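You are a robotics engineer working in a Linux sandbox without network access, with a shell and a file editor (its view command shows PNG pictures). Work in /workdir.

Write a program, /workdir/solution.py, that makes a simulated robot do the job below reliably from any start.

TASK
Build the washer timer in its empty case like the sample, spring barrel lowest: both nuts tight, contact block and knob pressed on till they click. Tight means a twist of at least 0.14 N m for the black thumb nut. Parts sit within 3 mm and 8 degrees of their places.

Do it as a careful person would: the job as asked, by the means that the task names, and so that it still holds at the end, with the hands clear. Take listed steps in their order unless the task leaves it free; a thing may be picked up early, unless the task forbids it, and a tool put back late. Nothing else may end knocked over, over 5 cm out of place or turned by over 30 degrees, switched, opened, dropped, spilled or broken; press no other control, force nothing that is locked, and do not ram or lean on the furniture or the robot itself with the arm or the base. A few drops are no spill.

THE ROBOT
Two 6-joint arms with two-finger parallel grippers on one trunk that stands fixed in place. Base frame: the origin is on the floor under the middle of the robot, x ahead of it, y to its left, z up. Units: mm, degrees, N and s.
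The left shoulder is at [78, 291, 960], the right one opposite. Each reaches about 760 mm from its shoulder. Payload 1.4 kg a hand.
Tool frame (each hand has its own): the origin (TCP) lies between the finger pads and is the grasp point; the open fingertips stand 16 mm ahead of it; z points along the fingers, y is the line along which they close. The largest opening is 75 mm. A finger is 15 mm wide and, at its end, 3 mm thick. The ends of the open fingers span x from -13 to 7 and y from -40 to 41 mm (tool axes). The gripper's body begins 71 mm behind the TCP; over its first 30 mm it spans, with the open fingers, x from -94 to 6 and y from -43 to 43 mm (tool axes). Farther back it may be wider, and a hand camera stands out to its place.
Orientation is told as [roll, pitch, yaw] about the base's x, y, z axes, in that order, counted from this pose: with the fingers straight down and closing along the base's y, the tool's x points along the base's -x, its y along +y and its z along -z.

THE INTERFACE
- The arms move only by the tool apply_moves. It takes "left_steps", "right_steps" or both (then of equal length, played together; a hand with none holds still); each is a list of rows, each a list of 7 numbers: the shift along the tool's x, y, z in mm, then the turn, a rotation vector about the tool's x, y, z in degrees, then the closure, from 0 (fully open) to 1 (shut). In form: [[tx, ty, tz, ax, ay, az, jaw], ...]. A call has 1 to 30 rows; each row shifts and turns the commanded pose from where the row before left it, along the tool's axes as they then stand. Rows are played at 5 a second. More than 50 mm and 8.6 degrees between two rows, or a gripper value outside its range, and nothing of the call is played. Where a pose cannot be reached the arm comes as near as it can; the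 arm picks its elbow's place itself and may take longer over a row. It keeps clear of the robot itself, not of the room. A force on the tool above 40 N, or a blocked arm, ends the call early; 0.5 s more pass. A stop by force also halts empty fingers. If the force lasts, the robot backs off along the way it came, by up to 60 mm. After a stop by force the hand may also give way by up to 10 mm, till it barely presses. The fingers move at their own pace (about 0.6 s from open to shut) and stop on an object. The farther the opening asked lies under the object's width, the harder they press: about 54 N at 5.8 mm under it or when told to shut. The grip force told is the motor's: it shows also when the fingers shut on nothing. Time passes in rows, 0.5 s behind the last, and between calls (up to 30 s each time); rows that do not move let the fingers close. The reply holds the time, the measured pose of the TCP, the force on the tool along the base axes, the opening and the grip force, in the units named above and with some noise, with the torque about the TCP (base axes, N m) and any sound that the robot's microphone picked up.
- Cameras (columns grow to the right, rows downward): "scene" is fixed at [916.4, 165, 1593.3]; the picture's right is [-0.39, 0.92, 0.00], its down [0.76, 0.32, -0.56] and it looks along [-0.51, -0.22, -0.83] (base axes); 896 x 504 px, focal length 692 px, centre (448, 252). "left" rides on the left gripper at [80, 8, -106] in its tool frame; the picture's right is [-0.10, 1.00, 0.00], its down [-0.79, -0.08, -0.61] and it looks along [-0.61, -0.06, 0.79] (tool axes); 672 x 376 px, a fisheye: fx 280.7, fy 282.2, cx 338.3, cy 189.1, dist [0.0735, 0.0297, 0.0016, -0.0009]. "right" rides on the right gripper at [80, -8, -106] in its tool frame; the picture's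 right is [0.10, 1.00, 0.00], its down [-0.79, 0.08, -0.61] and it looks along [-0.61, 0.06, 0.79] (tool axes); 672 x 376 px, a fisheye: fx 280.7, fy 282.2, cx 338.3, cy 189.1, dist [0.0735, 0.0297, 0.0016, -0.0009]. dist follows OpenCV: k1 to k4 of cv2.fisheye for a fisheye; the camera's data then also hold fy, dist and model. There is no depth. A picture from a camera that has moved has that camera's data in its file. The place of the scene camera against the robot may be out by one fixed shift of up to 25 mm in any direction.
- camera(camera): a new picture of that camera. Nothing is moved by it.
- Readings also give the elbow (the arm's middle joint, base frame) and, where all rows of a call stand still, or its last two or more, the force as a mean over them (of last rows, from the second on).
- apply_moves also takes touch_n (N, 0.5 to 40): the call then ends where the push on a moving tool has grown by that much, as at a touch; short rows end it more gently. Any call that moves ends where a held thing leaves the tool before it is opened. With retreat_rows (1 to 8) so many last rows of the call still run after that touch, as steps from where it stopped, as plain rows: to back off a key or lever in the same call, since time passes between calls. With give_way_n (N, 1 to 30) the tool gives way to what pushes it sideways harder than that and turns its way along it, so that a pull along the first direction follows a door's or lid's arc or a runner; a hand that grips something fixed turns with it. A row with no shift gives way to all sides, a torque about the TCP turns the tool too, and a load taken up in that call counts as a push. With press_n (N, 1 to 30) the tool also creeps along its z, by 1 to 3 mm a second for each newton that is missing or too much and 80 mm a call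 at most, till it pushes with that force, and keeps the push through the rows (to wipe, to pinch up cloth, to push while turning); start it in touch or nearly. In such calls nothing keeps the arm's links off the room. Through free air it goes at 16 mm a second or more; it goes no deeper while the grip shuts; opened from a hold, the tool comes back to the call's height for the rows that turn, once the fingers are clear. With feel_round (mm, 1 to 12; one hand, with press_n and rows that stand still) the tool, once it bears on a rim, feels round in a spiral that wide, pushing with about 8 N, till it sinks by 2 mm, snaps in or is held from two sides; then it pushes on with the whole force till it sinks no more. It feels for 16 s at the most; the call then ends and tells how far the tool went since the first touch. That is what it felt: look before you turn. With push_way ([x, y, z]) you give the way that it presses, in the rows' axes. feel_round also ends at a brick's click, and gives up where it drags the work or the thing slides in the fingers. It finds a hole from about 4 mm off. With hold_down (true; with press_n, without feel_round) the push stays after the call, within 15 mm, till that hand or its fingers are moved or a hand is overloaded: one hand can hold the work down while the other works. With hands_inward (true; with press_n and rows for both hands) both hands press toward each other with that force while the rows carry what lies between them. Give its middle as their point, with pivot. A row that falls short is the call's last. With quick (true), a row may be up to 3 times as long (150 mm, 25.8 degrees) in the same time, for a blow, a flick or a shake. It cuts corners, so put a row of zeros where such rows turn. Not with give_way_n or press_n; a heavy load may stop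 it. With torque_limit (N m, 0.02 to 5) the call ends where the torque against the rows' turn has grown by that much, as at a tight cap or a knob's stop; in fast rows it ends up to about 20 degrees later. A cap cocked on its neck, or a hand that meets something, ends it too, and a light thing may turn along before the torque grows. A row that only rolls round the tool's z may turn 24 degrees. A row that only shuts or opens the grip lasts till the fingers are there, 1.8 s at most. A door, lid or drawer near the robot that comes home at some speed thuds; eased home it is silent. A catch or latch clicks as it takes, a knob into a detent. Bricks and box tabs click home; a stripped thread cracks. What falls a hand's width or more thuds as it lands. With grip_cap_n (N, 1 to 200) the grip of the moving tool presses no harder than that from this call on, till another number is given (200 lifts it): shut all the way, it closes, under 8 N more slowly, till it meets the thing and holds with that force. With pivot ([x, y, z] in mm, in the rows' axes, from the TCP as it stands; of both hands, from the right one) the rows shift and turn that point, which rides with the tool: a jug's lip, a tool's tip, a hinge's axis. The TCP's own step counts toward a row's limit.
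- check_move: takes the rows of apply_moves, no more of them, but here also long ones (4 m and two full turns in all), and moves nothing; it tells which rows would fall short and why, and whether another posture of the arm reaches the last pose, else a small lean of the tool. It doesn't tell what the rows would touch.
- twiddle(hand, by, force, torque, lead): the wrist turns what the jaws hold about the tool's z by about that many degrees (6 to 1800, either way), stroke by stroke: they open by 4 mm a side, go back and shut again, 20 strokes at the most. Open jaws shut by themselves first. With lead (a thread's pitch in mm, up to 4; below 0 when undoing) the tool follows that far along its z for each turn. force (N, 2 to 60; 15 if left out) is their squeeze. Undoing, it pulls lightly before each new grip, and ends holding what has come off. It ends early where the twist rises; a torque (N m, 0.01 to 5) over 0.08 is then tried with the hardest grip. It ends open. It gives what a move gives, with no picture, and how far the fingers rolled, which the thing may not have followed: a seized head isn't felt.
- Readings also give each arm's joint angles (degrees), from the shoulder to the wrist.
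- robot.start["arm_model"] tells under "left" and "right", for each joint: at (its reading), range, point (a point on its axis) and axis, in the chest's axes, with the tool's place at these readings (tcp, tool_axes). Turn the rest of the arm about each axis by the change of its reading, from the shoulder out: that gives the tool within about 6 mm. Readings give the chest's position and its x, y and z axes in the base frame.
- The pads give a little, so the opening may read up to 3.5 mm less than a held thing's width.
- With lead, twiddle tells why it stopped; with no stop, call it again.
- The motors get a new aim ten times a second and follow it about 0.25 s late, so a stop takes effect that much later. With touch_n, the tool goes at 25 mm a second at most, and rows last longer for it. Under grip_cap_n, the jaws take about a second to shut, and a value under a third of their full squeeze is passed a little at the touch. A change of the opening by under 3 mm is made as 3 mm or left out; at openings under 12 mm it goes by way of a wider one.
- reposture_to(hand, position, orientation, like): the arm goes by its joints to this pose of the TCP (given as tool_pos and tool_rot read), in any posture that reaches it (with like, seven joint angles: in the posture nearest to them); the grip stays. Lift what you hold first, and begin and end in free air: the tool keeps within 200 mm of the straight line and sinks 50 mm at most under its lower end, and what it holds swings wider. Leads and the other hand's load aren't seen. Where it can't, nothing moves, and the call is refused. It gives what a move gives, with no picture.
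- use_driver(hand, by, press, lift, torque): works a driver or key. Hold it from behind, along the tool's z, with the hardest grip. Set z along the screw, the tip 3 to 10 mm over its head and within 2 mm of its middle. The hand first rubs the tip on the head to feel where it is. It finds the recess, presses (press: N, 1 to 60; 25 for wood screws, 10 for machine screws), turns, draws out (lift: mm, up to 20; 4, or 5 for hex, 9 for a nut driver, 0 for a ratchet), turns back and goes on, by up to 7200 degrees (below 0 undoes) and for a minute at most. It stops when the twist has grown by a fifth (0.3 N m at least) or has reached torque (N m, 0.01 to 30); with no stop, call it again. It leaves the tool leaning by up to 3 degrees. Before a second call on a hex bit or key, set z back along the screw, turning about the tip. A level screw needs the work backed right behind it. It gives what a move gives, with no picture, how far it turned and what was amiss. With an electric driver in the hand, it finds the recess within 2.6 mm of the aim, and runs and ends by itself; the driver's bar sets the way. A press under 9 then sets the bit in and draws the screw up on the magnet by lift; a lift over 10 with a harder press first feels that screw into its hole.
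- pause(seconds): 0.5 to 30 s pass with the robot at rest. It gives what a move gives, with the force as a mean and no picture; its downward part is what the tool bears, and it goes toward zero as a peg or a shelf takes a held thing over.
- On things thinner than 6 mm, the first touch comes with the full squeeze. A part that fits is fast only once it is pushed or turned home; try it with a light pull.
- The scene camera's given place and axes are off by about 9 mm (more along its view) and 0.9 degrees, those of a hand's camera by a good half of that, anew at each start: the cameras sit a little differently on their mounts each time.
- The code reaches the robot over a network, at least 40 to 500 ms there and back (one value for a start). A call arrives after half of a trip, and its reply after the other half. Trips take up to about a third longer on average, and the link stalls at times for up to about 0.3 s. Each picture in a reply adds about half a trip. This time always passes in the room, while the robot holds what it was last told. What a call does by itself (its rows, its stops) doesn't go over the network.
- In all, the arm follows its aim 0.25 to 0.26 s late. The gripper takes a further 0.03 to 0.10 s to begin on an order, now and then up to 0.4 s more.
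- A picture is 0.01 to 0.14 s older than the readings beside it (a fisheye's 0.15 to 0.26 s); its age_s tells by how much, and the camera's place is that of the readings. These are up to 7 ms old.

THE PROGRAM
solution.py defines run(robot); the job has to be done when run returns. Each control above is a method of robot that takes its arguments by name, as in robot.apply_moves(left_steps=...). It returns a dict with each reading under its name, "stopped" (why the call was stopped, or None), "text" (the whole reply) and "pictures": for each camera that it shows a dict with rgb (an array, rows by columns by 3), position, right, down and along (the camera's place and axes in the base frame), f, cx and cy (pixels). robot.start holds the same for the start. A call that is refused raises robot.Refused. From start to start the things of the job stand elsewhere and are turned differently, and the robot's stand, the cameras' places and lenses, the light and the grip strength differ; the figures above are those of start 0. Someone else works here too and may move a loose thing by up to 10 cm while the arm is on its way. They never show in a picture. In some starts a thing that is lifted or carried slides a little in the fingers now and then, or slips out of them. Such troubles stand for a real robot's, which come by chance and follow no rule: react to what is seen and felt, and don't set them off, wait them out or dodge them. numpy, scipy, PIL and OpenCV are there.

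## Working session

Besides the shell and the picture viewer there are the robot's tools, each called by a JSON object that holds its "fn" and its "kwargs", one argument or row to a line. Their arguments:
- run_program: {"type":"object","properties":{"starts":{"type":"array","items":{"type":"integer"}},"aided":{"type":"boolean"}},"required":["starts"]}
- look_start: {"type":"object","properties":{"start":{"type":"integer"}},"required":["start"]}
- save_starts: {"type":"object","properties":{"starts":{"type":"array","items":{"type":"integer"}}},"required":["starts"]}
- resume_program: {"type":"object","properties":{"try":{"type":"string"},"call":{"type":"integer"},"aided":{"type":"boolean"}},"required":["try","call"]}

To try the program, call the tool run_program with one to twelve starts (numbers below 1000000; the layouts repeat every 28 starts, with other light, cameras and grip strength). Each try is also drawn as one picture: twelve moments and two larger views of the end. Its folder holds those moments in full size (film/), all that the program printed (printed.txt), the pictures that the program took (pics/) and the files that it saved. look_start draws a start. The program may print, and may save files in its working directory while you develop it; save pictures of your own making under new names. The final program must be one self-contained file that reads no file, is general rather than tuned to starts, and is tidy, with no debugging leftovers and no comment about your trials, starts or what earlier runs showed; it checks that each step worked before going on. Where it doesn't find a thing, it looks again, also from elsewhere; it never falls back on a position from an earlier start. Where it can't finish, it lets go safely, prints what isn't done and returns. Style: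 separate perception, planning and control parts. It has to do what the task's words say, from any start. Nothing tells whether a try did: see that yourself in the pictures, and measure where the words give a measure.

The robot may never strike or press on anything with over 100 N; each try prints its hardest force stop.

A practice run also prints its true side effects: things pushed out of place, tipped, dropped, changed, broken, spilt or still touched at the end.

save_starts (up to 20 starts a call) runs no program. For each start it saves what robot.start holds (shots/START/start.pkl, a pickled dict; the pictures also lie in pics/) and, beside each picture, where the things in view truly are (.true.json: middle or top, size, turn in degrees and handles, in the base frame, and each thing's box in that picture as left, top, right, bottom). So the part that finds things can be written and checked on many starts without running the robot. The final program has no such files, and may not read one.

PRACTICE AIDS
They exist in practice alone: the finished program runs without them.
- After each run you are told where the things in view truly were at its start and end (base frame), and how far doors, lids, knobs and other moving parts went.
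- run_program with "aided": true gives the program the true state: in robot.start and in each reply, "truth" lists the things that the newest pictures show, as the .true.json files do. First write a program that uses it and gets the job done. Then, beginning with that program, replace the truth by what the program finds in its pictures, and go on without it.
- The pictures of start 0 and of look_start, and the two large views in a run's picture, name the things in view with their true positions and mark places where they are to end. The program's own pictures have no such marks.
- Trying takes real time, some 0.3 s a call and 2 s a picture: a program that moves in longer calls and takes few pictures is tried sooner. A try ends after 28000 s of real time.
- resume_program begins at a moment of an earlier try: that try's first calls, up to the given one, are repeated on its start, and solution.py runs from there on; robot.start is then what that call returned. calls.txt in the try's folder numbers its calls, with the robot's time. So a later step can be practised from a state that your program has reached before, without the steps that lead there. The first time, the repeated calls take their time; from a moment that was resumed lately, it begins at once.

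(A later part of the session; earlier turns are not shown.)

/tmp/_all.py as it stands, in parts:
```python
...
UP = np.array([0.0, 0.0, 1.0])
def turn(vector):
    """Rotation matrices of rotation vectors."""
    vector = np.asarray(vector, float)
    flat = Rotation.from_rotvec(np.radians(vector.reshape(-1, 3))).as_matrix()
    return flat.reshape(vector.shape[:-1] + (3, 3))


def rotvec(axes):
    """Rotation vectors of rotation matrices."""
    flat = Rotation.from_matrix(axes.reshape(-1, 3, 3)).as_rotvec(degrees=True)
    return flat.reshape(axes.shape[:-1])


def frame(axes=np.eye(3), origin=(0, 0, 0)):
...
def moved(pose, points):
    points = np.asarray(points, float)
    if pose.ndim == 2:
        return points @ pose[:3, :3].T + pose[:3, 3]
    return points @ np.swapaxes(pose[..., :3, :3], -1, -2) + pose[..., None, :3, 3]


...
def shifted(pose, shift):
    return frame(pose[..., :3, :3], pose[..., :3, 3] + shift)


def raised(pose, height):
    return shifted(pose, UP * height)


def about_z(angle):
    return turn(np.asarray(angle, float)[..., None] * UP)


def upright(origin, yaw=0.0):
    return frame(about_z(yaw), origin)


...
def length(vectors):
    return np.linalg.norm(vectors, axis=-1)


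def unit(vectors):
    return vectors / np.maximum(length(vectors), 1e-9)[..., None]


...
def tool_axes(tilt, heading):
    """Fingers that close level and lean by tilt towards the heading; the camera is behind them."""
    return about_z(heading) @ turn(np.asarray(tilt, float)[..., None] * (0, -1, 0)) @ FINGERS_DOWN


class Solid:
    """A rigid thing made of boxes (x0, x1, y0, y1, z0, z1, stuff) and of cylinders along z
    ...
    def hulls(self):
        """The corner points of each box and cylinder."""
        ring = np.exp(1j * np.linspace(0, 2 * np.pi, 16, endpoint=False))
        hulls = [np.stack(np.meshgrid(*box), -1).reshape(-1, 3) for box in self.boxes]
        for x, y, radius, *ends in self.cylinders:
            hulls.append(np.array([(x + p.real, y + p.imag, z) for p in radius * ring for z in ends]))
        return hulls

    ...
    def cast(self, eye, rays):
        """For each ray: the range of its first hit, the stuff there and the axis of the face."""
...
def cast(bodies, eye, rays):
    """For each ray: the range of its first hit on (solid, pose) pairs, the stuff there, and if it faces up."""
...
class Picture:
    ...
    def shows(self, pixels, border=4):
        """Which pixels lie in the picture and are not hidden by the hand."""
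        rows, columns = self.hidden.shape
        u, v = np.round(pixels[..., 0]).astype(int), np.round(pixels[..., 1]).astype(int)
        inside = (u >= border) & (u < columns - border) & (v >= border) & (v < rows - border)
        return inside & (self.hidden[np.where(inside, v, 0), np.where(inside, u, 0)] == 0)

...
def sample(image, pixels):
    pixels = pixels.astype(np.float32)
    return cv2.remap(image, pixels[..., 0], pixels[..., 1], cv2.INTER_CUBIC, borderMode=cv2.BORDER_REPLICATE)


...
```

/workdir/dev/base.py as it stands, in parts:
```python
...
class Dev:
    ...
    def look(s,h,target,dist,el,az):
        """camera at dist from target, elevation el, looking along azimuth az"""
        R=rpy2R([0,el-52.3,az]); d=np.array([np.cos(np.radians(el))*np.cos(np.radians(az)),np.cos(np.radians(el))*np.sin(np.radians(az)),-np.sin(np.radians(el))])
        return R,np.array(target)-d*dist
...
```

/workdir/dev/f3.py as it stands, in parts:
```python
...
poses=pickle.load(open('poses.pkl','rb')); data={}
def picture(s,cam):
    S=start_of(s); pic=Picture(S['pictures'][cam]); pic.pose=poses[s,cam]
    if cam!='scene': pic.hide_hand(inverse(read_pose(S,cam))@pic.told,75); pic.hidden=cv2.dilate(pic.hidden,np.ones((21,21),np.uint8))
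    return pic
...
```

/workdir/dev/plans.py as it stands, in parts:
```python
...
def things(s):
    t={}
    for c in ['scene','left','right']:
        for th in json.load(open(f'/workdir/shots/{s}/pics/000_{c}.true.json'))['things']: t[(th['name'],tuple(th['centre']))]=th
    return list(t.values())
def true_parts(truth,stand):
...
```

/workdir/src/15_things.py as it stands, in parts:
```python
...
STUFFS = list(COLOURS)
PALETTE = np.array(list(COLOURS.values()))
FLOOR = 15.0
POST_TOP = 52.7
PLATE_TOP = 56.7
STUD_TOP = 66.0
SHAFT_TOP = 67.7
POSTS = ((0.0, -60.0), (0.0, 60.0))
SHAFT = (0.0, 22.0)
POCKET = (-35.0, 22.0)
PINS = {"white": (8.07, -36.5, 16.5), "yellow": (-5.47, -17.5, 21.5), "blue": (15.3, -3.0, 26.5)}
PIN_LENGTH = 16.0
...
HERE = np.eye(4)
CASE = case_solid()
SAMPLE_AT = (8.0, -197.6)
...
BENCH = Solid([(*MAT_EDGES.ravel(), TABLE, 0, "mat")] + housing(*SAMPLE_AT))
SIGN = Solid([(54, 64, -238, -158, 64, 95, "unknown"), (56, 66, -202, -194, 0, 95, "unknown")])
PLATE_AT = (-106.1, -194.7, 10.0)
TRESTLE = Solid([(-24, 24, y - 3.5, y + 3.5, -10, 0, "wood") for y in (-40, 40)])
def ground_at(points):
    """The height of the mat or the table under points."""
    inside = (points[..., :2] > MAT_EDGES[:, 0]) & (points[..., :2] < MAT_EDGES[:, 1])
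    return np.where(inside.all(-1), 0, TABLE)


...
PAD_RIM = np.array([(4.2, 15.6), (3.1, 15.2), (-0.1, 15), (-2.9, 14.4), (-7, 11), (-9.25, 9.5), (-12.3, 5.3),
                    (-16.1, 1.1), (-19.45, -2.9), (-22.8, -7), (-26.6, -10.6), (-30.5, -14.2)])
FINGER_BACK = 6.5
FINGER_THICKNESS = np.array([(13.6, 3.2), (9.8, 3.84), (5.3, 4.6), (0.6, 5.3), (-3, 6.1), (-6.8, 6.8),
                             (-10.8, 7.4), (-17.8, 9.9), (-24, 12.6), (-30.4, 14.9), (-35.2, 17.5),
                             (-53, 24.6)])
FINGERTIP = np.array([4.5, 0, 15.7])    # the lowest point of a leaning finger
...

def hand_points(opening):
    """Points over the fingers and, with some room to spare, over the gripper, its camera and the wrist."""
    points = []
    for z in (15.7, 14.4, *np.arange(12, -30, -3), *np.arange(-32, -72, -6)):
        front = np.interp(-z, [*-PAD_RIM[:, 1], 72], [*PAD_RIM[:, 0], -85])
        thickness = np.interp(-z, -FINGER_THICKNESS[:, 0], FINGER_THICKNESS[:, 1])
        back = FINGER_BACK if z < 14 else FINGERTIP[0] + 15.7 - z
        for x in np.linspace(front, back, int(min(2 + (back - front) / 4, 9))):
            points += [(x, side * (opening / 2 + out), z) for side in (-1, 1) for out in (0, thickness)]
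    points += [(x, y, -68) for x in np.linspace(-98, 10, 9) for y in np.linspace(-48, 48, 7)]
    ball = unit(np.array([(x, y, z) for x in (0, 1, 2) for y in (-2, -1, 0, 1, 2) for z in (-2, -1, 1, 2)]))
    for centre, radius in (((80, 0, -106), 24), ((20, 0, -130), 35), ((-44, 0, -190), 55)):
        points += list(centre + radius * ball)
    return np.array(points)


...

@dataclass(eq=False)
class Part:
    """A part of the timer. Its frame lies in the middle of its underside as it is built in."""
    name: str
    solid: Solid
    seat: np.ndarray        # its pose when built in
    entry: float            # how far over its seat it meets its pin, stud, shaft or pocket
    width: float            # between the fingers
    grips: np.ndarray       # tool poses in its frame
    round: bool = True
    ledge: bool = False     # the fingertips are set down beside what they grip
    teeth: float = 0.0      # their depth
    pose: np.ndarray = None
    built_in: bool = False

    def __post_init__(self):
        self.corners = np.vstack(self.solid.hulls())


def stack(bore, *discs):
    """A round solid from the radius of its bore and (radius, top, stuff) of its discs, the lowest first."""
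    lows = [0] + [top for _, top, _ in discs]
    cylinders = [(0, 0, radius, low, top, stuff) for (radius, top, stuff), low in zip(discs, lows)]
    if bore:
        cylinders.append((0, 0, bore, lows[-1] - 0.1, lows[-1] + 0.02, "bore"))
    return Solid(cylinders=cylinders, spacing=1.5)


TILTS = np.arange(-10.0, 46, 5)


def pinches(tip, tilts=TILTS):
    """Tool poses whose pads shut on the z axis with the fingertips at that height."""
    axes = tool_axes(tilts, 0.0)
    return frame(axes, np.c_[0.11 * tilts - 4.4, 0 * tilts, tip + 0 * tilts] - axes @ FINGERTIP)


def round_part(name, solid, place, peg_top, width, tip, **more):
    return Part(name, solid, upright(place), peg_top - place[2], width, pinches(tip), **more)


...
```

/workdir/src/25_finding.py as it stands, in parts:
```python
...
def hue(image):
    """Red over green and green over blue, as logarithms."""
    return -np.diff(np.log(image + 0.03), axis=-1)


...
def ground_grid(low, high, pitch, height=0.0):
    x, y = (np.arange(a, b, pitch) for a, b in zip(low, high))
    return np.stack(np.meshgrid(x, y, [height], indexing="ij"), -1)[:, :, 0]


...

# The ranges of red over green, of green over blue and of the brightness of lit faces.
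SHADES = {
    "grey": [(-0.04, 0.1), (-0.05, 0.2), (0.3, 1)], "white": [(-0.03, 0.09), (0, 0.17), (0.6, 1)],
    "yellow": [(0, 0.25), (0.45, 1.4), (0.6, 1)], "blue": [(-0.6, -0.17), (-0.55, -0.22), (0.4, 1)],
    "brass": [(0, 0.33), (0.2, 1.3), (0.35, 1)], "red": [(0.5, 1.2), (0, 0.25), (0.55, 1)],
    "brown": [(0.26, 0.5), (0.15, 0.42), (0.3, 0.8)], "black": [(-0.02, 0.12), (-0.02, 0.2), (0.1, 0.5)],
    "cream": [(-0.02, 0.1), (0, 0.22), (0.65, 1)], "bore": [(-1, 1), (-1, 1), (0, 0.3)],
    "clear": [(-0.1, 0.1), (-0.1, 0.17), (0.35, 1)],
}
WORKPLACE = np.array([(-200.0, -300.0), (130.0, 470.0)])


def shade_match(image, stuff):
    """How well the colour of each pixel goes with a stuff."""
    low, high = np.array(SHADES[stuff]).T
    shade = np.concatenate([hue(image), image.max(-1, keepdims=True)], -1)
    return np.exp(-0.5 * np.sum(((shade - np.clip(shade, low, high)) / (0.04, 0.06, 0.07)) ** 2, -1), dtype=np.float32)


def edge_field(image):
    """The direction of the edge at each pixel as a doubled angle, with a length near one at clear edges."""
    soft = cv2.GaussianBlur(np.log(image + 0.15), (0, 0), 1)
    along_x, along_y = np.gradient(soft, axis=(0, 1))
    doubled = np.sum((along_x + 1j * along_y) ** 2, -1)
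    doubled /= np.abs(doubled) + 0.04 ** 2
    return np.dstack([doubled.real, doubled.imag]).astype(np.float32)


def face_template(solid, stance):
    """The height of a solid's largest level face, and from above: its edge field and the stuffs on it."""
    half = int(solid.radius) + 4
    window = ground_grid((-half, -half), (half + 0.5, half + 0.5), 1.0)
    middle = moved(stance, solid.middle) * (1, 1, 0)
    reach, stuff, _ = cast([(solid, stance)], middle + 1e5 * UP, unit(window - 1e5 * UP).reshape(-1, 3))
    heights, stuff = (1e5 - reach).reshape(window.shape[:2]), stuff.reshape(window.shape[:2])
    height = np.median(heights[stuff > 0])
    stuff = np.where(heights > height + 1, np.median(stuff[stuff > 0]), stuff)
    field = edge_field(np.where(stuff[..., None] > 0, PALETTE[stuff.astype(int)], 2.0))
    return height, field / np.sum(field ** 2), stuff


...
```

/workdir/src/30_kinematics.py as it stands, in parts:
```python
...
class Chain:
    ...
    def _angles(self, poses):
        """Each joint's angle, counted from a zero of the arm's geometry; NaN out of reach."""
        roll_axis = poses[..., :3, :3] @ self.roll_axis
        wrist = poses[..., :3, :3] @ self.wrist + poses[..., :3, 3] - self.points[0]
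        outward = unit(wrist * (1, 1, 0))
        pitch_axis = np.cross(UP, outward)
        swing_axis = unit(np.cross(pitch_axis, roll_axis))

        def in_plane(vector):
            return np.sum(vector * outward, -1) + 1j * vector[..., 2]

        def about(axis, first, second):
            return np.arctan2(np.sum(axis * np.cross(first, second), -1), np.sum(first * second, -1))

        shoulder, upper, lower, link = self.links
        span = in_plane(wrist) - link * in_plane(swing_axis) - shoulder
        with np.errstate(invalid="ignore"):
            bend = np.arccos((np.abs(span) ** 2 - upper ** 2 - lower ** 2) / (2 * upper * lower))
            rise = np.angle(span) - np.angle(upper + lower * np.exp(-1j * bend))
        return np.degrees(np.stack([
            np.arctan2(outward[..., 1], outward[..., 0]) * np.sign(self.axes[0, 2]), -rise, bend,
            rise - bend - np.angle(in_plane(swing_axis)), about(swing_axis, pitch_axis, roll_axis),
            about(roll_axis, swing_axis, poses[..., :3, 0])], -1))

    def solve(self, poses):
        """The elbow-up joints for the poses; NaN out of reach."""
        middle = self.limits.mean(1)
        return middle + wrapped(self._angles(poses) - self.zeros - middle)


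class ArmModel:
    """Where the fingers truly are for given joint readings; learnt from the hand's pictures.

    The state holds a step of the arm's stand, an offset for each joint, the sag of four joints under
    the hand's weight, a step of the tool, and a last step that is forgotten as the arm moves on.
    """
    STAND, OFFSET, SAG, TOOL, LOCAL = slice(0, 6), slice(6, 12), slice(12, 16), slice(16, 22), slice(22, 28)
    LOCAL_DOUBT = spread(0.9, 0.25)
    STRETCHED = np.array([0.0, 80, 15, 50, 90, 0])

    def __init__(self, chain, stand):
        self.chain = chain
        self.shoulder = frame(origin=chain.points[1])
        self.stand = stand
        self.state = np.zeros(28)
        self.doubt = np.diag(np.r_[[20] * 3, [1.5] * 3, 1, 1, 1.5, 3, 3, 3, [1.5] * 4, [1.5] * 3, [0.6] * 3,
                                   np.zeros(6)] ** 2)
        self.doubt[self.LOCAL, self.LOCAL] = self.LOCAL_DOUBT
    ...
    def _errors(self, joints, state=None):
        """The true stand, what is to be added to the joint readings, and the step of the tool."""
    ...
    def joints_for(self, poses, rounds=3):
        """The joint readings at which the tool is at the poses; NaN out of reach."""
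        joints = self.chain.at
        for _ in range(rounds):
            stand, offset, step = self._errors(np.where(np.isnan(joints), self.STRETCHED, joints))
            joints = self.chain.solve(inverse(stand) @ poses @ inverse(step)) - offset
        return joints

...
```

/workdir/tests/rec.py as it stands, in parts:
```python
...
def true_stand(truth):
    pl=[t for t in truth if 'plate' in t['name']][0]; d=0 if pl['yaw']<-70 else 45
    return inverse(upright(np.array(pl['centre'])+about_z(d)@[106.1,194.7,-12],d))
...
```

```bash
cd /workdir; cp -r src bak/src_b; python3 - <<'EOF'
p='src/15_things.py'; s=open(p).read()
i=s.index('def hand_points'); j=s.index('# ====',i)
s=s[:i]+'''def shut_hand():
    """Points over the fingers and, with some room to spare, over the gripper, its camera and the wrist.

    A fourth column tells to which side a point moves as the fingers open.
    """
    points = []
    for z in (15.7, 14.4, *np.arange(12, -30, -3), *np.arange(-32, -72, -6)):
        front = np.interp(-z, [*-PAD_RIM[:, 1], 72], [*PAD_RIM[:, 0], -85])
        back = FINGER_BACK if z < 14 else FINGERTIP[0] + FINGERTIP[2] - z
        thickness = np.interp(-z, -FINGER_THICKNESS[:, 0], FINGER_THICKNESS[:, 1])
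        for x in np.linspace(front, back, int(min(2 + (back - front) / 4, 9))):
            points += [(x, side * out, z, side) for side in (-1, 1) for out in (0, thickness)]
    points += [(x, y, -68, 0) for x in np.linspace(-98, 10, 9) for y in np.linspace(-48, 48, 7)]
    ball = unit(np.array([(x, y, z) for x in (0, 1, 2) for y in (-2, -1, 0, 1, 2) for z in (-2, -1, 1, 2)]))
    for centre, radius in (((80, 0, -106), 24), ((20, 0, -130), 35), ((-44, 0, -190), 55)):
        points += [(*point, 0) for point in centre + radius * ball]
    return np.array(points)


SHUT_HAND = shut_hand()


def hand_points(opening):
    return SHUT_HAND[:, :3] + np.asarray(opening)[..., None, None] * SHUT_HAND[:, 3:] * (0, 0.5, 0)


'''+s[j:]
i=s.index('@dataclass(eq=False)')
s=s[:i]+'''@dataclass(eq=False)
class Part:
    """A part of the timer. Its frame lies in the middle of its underside as it is built in."""
    name: str
    solid: Solid
    seat: np.ndarray        # its pose when built in
    entry: float            # how far over its seat it meets its pin, stud, shaft or pocket
    grips: np.ndarray       # tool poses in its frame
    widths: np.ndarray      # between the fingers, for each grip
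    kind: str = "round"     # or "block" or "plate"
    fastening: str = ""     # "click" or "thread"
    ledge: bool = False     # the fingertips are set down beside what they grip
    teeth: float = 0.0      # their depth
    pose: np.ndarray = None
    done: bool = False

    def __post_init__(self):
        self.widths = np.broadcast_to(self.widths, len(self.grips))
        self.corners = np.vstack(self.solid.hulls())
        self.round = self.kind == "round"


def stack(bore, *discs):
    """A round solid from the radius of its bore and (radius, top, stuff) of its discs, the lowest first."""
    lows = [0] + [top for _, top, _ in discs]
    cylinders = [(0, 0, radius, low, top, stuff) for (radius, top, stuff), low in zip(discs, lows)]
    if bore:
        cylinders.append((0, 0, bore, lows[-1] - 0.1, lows[-1] + 0.02, "bore"))
    return Solid(cylinders=cylinders, spacing=1.5)


TILTS = np.arange(-10.0, 46, 5)
ALL_ROUND = upright(np.zeros(3), np.arange(0.0, 360, 10))
LYING = frame(turn((0, 90, 0)), (-15, 0, 6))        # the contact block with its strips up
LEANING = frame(turn((0, 12, 0)), (0, 0, 1.3))      # the same, about to tip onto its foot


def pinches(tip, tilts=TILTS):
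    """Tool poses whose pads shut on the z axis with the fingertips at that height."""
    axes = tool_axes(tilts, 0.0)
    return frame(axes, np.c_[0.11 * tilts - 4.4, 0 * tilts, tip + 0 * tilts] - axes @ FINGERTIP)


def round_part(name, solid, place, peg_top, width, tip, **more):
    return Part(name, solid, upright(place), peg_top - place[2], pinches(tip), width, **more)


def gear(colour, radius):
    solid = stack(1.65, (radius, 4, colour), (6.37, 14, colour))
    return round_part(f"{colour} gear", solid, PINS[colour], PINS[colour][2] + PIN_LENGTH, 13, 5.5, teeth=2.2)


def contact_block():
    boxes = [(-6, 6, -14, 14, 0, 30, "brown")]
    for y in (-8.5, 0, 8.5):
        boxes += [(-6.3, -5.9, y - 2.3, y + 2.3, 10, 30.3, "brass"), (-6.3, 6, y - 2.3, y + 2.3, 29.9, 30.3, "brass")]
    axes = np.concatenate([tool_axes(np.arange(-135.0, 136, 5), heading) for heading in (0.0, 180.0)])
    by_sides = frame(axes, (-1.5, 0, 20) - axes @ (0.5, 0, 9.5))
    by_faces = np.concatenate([upright((0, 0, 0), heading) @ pinches(22) for heading in (-90, 90)])
    widths = [28] * len(by_sides) + [12.5] * len(by_faces)
    return Part("contact block", Solid(boxes, spacing=1.5), upright((*POCKET, FLOOR)), 5.8,
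                np.concatenate([by_sides, by_faces]), widths, "block", "click")


def top_plate():
    holes = [(x, y, radius, 3.9, 4.02, "bore") for (x, y), radius in zip((*POSTS, SHAFT), (3.05, 3.05, 3.5))]
    solid = Solid([(-20, 20, -71, 71, 0, 4, "clear")], holes, spacing=1.5)
    grips = [upright((0, y, 0), heading + skew) @ pinches(-2.5) for heading in (-90, 90)
             for y, skew in ((-20, 0), (0, 0), (20, 0), (60, 0), (60, -15), (60, 15))]
    return Part("top plate", solid, upright((0, 0, POST_TOP)), SHAFT_TOP - POST_TOP, np.concatenate(grips), 40,
                "plate", ledge=True)


def timer_parts():
    """All parts in the order of building."""
    barrel = stack(3.5, (18.6, 12, "grey"), (7.2, 17, "grey"))
    brass = stack(3.7, (23, 4, "brass"), (7.4, 10, "brass"))
    nut = stack(3.3, (10, 12, "black"))
    knob = stack(0, (15.6, 16.5, "cream"), (13.6, 18.6, "cream"))
    return [round_part("spring barrel", barrel, (*SHAFT, FLOOR), SHAFT_TOP, 14.5, 12.2, ledge=True),
            gear("white", 13.95), gear("yellow", 16.95), gear("blue", 18.95),
            round_part("brass gear", brass, (*SHAFT, 32), SHAFT_TOP, 15, 4.2, ledge=True, teeth=2.2),
            round_part("switch cam", stack(3.5, (11.5, 8, "red")), (*SHAFT, 42), SHAFT_TOP, 25, 1.5, teeth=4),
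            contact_block(), top_plate(),
            *(round_part("thumb nut", nut, (*post, PLATE_TOP), STUD_TOP, 20, 3, fastening="thread") for post in POSTS),
            round_part("knob", knob, (*SHAFT, PLATE_TOP + 1), SHAFT_TOP, 32, 8, fastening="click")]


SAMPLE_PARTS = [(part.solid, shifted(part.seat, (*SAMPLE_AT, 0))) for part in timer_parts()]
FURNITURE = [(SIGN, HERE), (TRESTLE, upright(PLATE_AT)), *SAMPLE_PARTS]
HOUSINGS = [(CASE, HERE), (BENCH, HERE)]


'''
open(p,'w').write(s)

p='src/30_kinematics.py'; s=open(p).read()
s=s.replace('''        with np.errstate(invalid="ignore"):
            bend = np.arccos((np.abs(span) ** 2 - upper ** 2 - lower ** 2) / (2 * upper * lower))
            rise = np.angle(span) - np.angle(upper + lower * np.exp(-1j * bend))
''','''        bend = np.arccos(np.clip((np.abs(span) ** 2 - upper ** 2 - lower ** 2) / (2 * upper * lower), -1, 0.995))
        rise = np.angle(span) - np.angle(upper + lower * np.exp(-1j * bend))
''')
s=s.replace("counted from a zero of the arm's geometry; NaN out of reach.","counted from a zero of the arm's geometry.")
s=s.replace("The elbow-up joints for the poses; NaN out of reach.","The elbow-up joints for the poses; the arm is stretched towards those out of its reach.")
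s=s.replace("The joint readings at which the tool is at the poses; NaN out of reach.","The joint readings at which the tool is at the poses.")
s=s.replace("self._errors(np.where(np.isnan(joints), self.STRETCHED, joints))","self._errors(joints)")
s=s.replace("    STRETCHED = np.array([0.0, 80, 15, 50, 90, 0])\n","")
open(p,'w').write(s)

p='src/25_finding.py'; s=open(p).read()
i=s.index("# The ranges of red over green")
s=s[:i]+'''# The ranges of red over green, of green over blue and of the brightness of lit faces.
SHADES = {
    "grey": [(-0.04, 0.1), (-0.05, 0.2), (0.3, 1)], "white": [(-0.03, 0.09), (0, 0.17), (0.6, 1)],
    "yellow": [(0, 0.25), (0.45, 1.4), (0.6, 1)], "blue": [(-0.6, -0.17), (-0.55, -0.22), (0.4, 1)],
    "brass": [(0, 0.33), (0.1, 1.3), (0.35, 1)], "red": [(0.5, 1.2), (0, 0.25), (0.55, 1)],
    "brown": [(0.26, 0.5), (0.15, 0.42), (0.3, 0.8)], "black": [(-0.02, 0.12), (-0.02, 0.2), (0.1, 0.5)],
    "cream": [(-0.02, 0.1), (0, 0.22), (0.65, 1)], "clear": [(-0.1, 0.15), (-0.1, 0.22), (0.3, 1)],
    "bore": [(-1, 1), (-1, 1), (0, 1)],
}


def shade_match(image, stuff):
    """How well the colour of each pixel goes with a stuff."""
    low, high = np.array(SHADES[stuff]).T
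    shade = np.concatenate([hue(image), image.max(-1, keepdims=True)], -1)
    off = (shade - np.clip(shade, low, high)) / (0.04, 0.06, 0.07)
    return np.exp(-0.5 * np.sum(off ** 2, -1), dtype=np.float32)


def edge_field(image):
    """The direction of the edge at each pixel as a doubled angle, with a length near one at clear edges."""
    along_x, along_y = np.gradient(cv2.GaussianBlur(np.log(image + 0.15), (0, 0), 1), axis=(0, 1))
    doubled = np.sum((along_x + 1j * along_y) ** 2, -1)
    doubled /= np.abs(doubled) + 0.04 ** 2
    return np.dstack([doubled.real, doubled.imag]).astype(np.float32)


def face_template(solid, stance):
    """The height of a solid's largest level face, and from above: its edge field and the stuffs on it."""
    half = int(solid.radius) + 4
    window = ground_grid((-half, -half), (half + 0.5, half + 0.5), 1.0)
    eye = moved(stance, solid.middle) * (1, 1, 0) + 1e5 * UP
    reach, stuff, _ = cast([(solid, stance)], eye, unit(window - 1e5 * UP).reshape(-1, 3))
    heights, stuff = (1e5 - reach).reshape(window.shape[:2]), stuff.reshape(window.shape[:2])
    height = np.median(heights[stuff > 0])
    stuff = np.where(heights > height + 1, solid.stuff[0], stuff)
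    field = edge_field(np.where(stuff[..., None] > 0, PALETTE[stuff], 2.0))
    return height, field / np.sum(field ** 2), stuff


def bore_match(picture, solid, pose):
    """How well the dark holes of a solid, or the lack of any, go with a picture."""
    bores = solid.cylinders[solid.stuff[len(solid.boxes):] == STUFFS.index("bore")]
    x, y, radius, _, top = (bores if len(bores) else solid.cylinders[-1:] * (1, 1, 0.15, 1, 1)).T[..., None]
    cos, sin = ALL_ROUND[:, :2, 0].T
    inside, around = (
        sample(picture.image, picture.pixels(moved(pose, np.stack([x + r * cos, y + r * sin, top + 0 * cos], -1))))
        .mean(-1) for r in (radius * np.linspace(0, 1.2, len(cos)), radius + 2.3))
    dark = np.clip(3 * (1 - inside.min(1) / np.maximum(np.median(around, 1), 0.01)), 0, 1).mean()
    return 0.5 + 0.5 * dark if len(bores) else 1 - 0.3 * dark


def sight_part(picture, part, stances, area, others, count=5):
    """The likeliest (score, pose) of a part within an area; it rests in one of the stances among the others."""
    height = face_template(part.solid, stances[0])[0]
    margin = int(part.solid.radius) + 4
    grid = ground_grid(area[0] - margin, area[1] + margin, 1.0, height)
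    sight = grid[::2, ::2] - picture.pose[:3, 3]
    free = cast(others, picture.pose[:3, 3], unit(sight).reshape(-1, 3))[0].reshape(sight.shape[:2]) > length(sight) - 1
    pixels = picture.pixels(grid)
    shown = picture.shows(pixels, 2) & free.repeat(2, 0).repeat(2, 1)[:len(grid), :grid.shape[1]]
    image = np.clip(sample(picture.image, pixels), 0, 1)
    field = edge_field(image) * shown[..., None]
    matches = {stuff: shade_match(image, STUFFS[stuff]) * shown for stuff in set(part.solid.stuff)}
    best, stance_at = np.zeros(shown.shape), np.zeros(shown.shape, int)
    for k, stance in enumerate(stances):
        _, edges, stuffs = face_template(part.solid, stance)
        outline = sum(cv2.filter2D(field[..., c], -1, edges[..., c]) for c in range(2))
        colour = sum(cv2.filter2D(match, -1, (stuffs == stuff) / np.sum(stuffs > 0))
                     for stuff, match in matches.items())
        score = np.maximum(outline, 0) * colour
        stance_at[score > best], best = k, np.maximum(best, score)
    best[:margin] = best[-margin:] = best[:, :margin] = best[:, -margin:] = 0
    found = []
    for _ in range(count):
        at = np.unravel_index(best.argmax(), best.shape)
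        stance = stances[stance_at[at]]
        pose = shifted(stance, (grid[at] - moved(stance, part.solid.middle)) * (1, 1, 0))
        found.append((best[at] * bore_match(picture, part.solid, pose), pose))
        best[length(grid - grid[at]) < 12] = 0
    return sorted(found, key=lambda sighting: -sighting[0])


WORKPLACE = np.array([(-200.0, -300.0), (130.0, 470.0)])
IN_CASE = np.array([(-40.0, -60.0), (40.0, 60.0)])
LEAST_SCORE = 0.2


def around(point, reach):
    return np.array([point[:2] - reach, point[:2] + reach])


def turned(pose, yaws):
    """The pose, turned about the vertical through its origin."""
    return frame(about_z(yaws) @ pose[:3, :3], pose[:3, 3])


def hiding_places(part, anywhere):
    """The stances and areas in which a loose part is looked for."""
    if part.kind == "plate":
        on_trestle = turned(upright(PLATE_AT), np.r_[-6:7:3, 174:187:3]), around(np.array(PLATE_AT), 30)
        return [on_trestle] + [(turned(raised(HERE, z), np.r_[0:360:3]), WORKPLACE) for z in (0, 10) if anywhere]
    stances = [HERE[None]] if part.round else [ALL_ROUND @ LYING, ALL_ROUND][:1 + anywhere]
    return [(s, WORKPLACE) for s in stances] + [(raised(s, FLOOR), IN_CASE) for s in stances if anywhere]


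class World:
    """What is known about the parts."""

    def __init__(self):
        self.parts = timer_parts()
        self.false_leads = []

    def loose_bodies(self, without=None):
        """Everything but the housings and the mat."""
        return FURNITURE + [(p.solid, p.pose) for p in self.parts if p is not without and p.pose is not None]

    def bodies(self, without=None):
        return HOUSINGS + self.loose_bodies(without)

    def missing(self):
        return [part for part in self.parts if part.pose is None]

    def survey(self, picture, anywhere=False):
        """Looks in a picture for all parts whose place is not known."""
        sightings = [(score, pose, part) for part in self.missing() for stances, area in hiding_places(part, anywhere)
                     for score, pose in sight_part(picture, part, stances, area, self.bodies())]
        taken = []
        for score, pose, part in sorted(sightings, key=lambda sighting: -sighting[0]):
            middle = moved(pose, part.solid.middle)
            ray = unit(middle - picture.pose[:3, 3])
            claimed = any(length(np.cross(other - middle, ray)) < 16 for other in taken)
            refuted = any(name == part.name and length(place - middle) < 12 for name, place in self.false_leads)
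            if score > LEAST_SCORE and part.pose is None and not claimed and not refuted:
                part.pose = pose if pose[2, 3] > 9 else raised(pose, ground_at(middle))
                part.score = score  #DBG
                taken.append(middle)


'''
open(p,'w').write(s)
EOF
cat > dev/f5.py <<'EOF'
from f3 import *
res={}
for s in map(int,sys.argv[1:]):
    truth=things(s); st=true_stand(truth); parts=true_parts(truth,st); pic=picture(s,'scene'); t0=time.time()
    W=World(); W.survey(pic); o=f'{s} {time.time()-t0:.1f}s'
    for p in W.parts:
        if p.pose is None: o+=f' {p.name} NONE'; continue
        q=min((q for q in parts if q.name==p.name),key=lambda q: length(q.pose[:2,3]-p.pose[:2,3])); e=length(q.pose[:2,3]-p.pose[:2,3])
        a=0 if p.round else length(rotvec(q.pose[:3,:3].T@p.pose[:3,:3]))
        o+=f' {p.score:.2f}'+(f'[{p.name} {e:.0f} {a:.0f}]' if e>5 or a>12 else '')
    print(o)
EOF
cd dev; python3 f5.py $(seq 0 13) & python3 f5.py $(seq 14 27) > /tmp/o2; wait; cat /tmp/o2
```

```text
Traceback (most recent call last):
  File "/workdir/dev/f5.py", line 5, in <module>
    W=World(); W.survey(pic); o=f'{s} {time.time()-t0:.1f}s'
               ~~~~~~~~^^^^^
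  File "/tmp/_all.py", line 868, in survey
    for score, pose in sight_part(picture, part, stances, area, self.bodies())]
                       ~~~~~~~~~~^^^^^^^^^^^^^^^^^^^^^^^^^^^^^^^^^^^^^^^^^^^^^
  File "/tmp/_all.py", line 820, in sight_part
    found.append((best[at] * bore_match(picture, part.solid, pose), pose))
                             ~~~~~~~~~~^^^^^^^^^^^^^^^^^^^^^^^^^^^
  File "/tmp/_all.py", line 787, in bore_match
    inside, around = (
    ^^^^^^^^^^^^^^
  File "/tmp/_all.py", line 788, in <genexpr>
    sample(picture.image, picture.pixels(moved(pose, np.stack([x + r * cos, y + r * sin, top + 0 * cos], -1))))
    ~~~~~~^^^^^^^^^^^^^^^^^^^^^^^^^^^^^^^^^^^^^^^^^^^^^^^^^^^^^^^^^^^^^^^^^^^^^^^^^^^^^^^^^^^^^^^^^^^^^^^^^^^^^
  File "/tmp/_all.py", line 493, in sample
    return cv2.remap(image, pixels[..., 0], pixels[..., 1], cv2.INTER_CUBIC, borderMode=cv2.BORDER_REPLICATE)
           ~~~~~~~~~^^^^^^^^^^^^^^^^^^^^^^^^^^^^^^^^^^^^^^^^^^^^^^^^^^^^^^^^^^^^^^^^^^^^^^^^^^^^^^^^^^^^^^^^^
cv2.error: OpenCV(4.12.0) /io/opencv/modules/imgproc/src/imgwarp.cpp:1703: error: (-215:Assertion failed) !_map1.empty() in function 'remap'

Traceback (most recent call last):
  File "/workdir/dev/f5.py", line 5, in <module>
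    W=World(); W.survey(pic); o=f'{s} {time.time()-t0:.1f}s'
               ~~~~~~~~^^^^^
  File "/tmp/_all.py", line 868, in survey
    for score, pose in sight_part(picture, part, stances, area, self.bodies())]
                       ~~~~~~~~~~^^^^^^^^^^^^^^^^^^^^^^^^^^^^^^^^^^^^^^^^^^^^^
  File "/tmp/_all.py", line 820, in sight_part
    found.append((best[at] * bore_match(picture, part.solid, pose), pose))
                             ~~~~~~~~~~^^^^^^^^^^^^^^^^^^^^^^^^^^^
  File "/tmp/_all.py", line 787, in bore_match
    inside, around = (
    ^^^^^^^^^^^^^^
  File "/tmp/_all.py", line 788, in <genexpr>
    sample(picture.image, picture.pixels(moved(pose, np.stack([x + r * cos, y + r * sin, top + 0 * cos], -1))))
    ~~~~~~^^^^^^^^^^^^^^^^^^^^^^^^^^^^^^^^^^^^^^^^^^^^^^^^^^^^^^^^^^^^^^^^^^^^^^^^^^^^^^^^^^^^^^^^^^^^^^^^^^^^^
  File "/tmp/_all.py", line 493, in sample
    return cv2.remap(image, pixels[..., 0], pixels[..., 1], cv2.INTER_CUBIC, borderMode=cv2.BORDER_REPLICATE)
           ~~~~~~~~~^^^^^^^^^^^^^^^^^^^^^^^^^^^^^^^^^^^^^^^^^^^^^^^^^^^^^^^^^^^^^^^^^^^^^^^^^^^^^^^^^^^^^^^^^
cv2.error: OpenCV(4.12.0) /io/opencv/modules/imgproc/src/imgwarp.cpp:1703: error: (-215:Assertion failed) !_map1.empty() in function 'remap'
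```

```bash
cd /workdir; python3 - <<'EOF'
p='src/25_finding.py'; s=open(p).read()
i=s.index("def bore_match"); j=s.index("def sight_part")
s=s[:i]+'''def bore_match(picture, solid, pose):
    """A factor that is the lower the less dark the holes of a solid look."""
    bores = solid.cylinders[solid.stuff[len(solid.boxes):] == STUFFS.index("bore")]
    if not len(bores):
        return 0.9
    x, y, radius, _, top = bores.T[..., None]
    cos, sin = ALL_ROUND[:, :2, 0].T

    def brightness(off):
        points = np.stack([x + off * cos, y + off * sin, top + 0 * cos], -1)
        return sample(picture.image, picture.pixels(moved(pose, points))).mean(-1)

    darkest = brightness(radius * (np.arange(len(cos)) % 5) / 4).min(1)
    face = np.median(brightness(radius + 2.3), 1)
    return 0.5 + 0.5 * np.clip(3 * (1 - darkest / np.maximum(face, 0.01)), 0, 1).mean()


'''+s[j:]
open(p,'w').write(s)
EOF
cd dev; python3 f5.py $(seq 0 13) & python3 f5.py $(seq 14 27) > /tmp/o2; wait; cat /tmp/o2
```

```text
0 4.3s 0.73 0.72 0.74 0.69 0.67 0.38 0.45 0.59 0.68 0.67 0.82
1 4.5s 0.47 0.47 0.71 0.51[blue gear 6 0] 0.69[brass gear 10 0] 0.69 0.40 0.46 0.51 0.44 0.81[knob 5 0]
2 4.4s 0.57 0.71[white gear 55 0] 0.61 0.73 0.81 0.64 0.44 0.32 0.66 0.64 0.36[knob 58 0]
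3 4.3s 0.81 0.74 0.75 0.53 0.79 0.61 0.48 0.44 0.64 0.60 0.83
4 4.3s 0.74 0.63 0.72 0.68 0.85 0.48 0.55 0.42 0.61 0.53 0.78
5 4.2s 0.72[spring barrel 6 0] 0.55 0.75 0.71 0.84 0.64 0.49 0.38 0.58 0.54 0.72[knob 6 0]
6 4.3s 0.64 0.47 0.75 0.68 0.81 0.62 0.41 0.47 0.63 0.62 0.73
7 4.4s 0.69 0.49[white gear 121 0] 0.76 0.72[blue gear 6 0] 0.82 0.64 0.47 0.57 0.64 0.59 0.80
8 4.1s 0.71 0.72 0.80 0.77 0.88 0.59 0.45 0.61 0.58 0.53 0.79
9 4.1s 0.60 0.60 0.61 0.72 0.83 0.61 0.40 0.49 0.64 0.63 0.85
10 4.2s 0.80 0.76 0.73 0.71 0.74 0.66 0.46 0.61 0.69 0.67 0.80
11 4.2s 0.80 0.74 0.83 0.75 0.88 0.57 0.53 0.62 0.67 0.64 0.71
12 4.3s 0.76 0.56 0.74 0.72 0.81 0.66 0.41 0.58 0.55 thumb nut NONE 0.80
13 4.4s 0.75 0.82 0.82 0.79 0.81 0.56 0.45 0.46 0.65 0.50 0.87
14 4.3s 0.54 0.74 0.77 0.74 0.85 0.52 0.50 0.41 0.67 0.51 0.82
15 4.3s 0.76 0.51 0.82 0.77 0.87 0.62 0.42 0.61 0.69 0.61 0.74
16 4.2s 0.65 0.73 0.48 0.72 0.87 0.68 0.48 0.68 0.64 0.62 0.81
17 4.3s 0.81 0.81 0.78 0.70 0.83 0.65 0.52 0.69 0.63 0.60 0.83
18 4.4s 0.77 0.54 0.78 0.74 0.72 0.65 0.44 0.40 0.66 0.57 0.61
19 4.2s 0.65 0.74 0.82 0.78 0.85 0.60 0.27 0.68 0.61 0.56 0.77
20 4.3s 0.79 0.75 0.71 0.77 0.78 0.65 0.50 0.43 0.63 0.62 0.66
21 4.3s 0.72 0.80 0.67 0.72 0.74 0.63 0.48 0.55 0.51 0.45 0.60
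22 4.2s 0.75 0.80 0.82 0.72 0.83 0.49 0.56 0.43 0.66 0.57 0.76
23 4.1s 0.72 0.59 0.75 0.57 0.76 0.67 0.28 0.59 0.66 0.54 0.69
24 4.2s 0.70 0.72 0.74 0.74 0.82 0.66 0.43 0.61 0.64 0.47 0.66[knob 6 0]
25 4.3s 0.65 0.52 0.58 0.68[blue gear 6 0] 0.85 0.42 0.34[contact block 5 5] 0.32 0.63 0.43 0.77
26 4.3s 0.76 0.78 0.31 0.78 0.75 0.69 0.49 0.58 0.67 0.61[thumb nut 6 0] 0.77
27 4.3s 0.68 0.65 0.72 0.72 0.74 0.38 0.38 0.70 0.48 0.29 0.70
```

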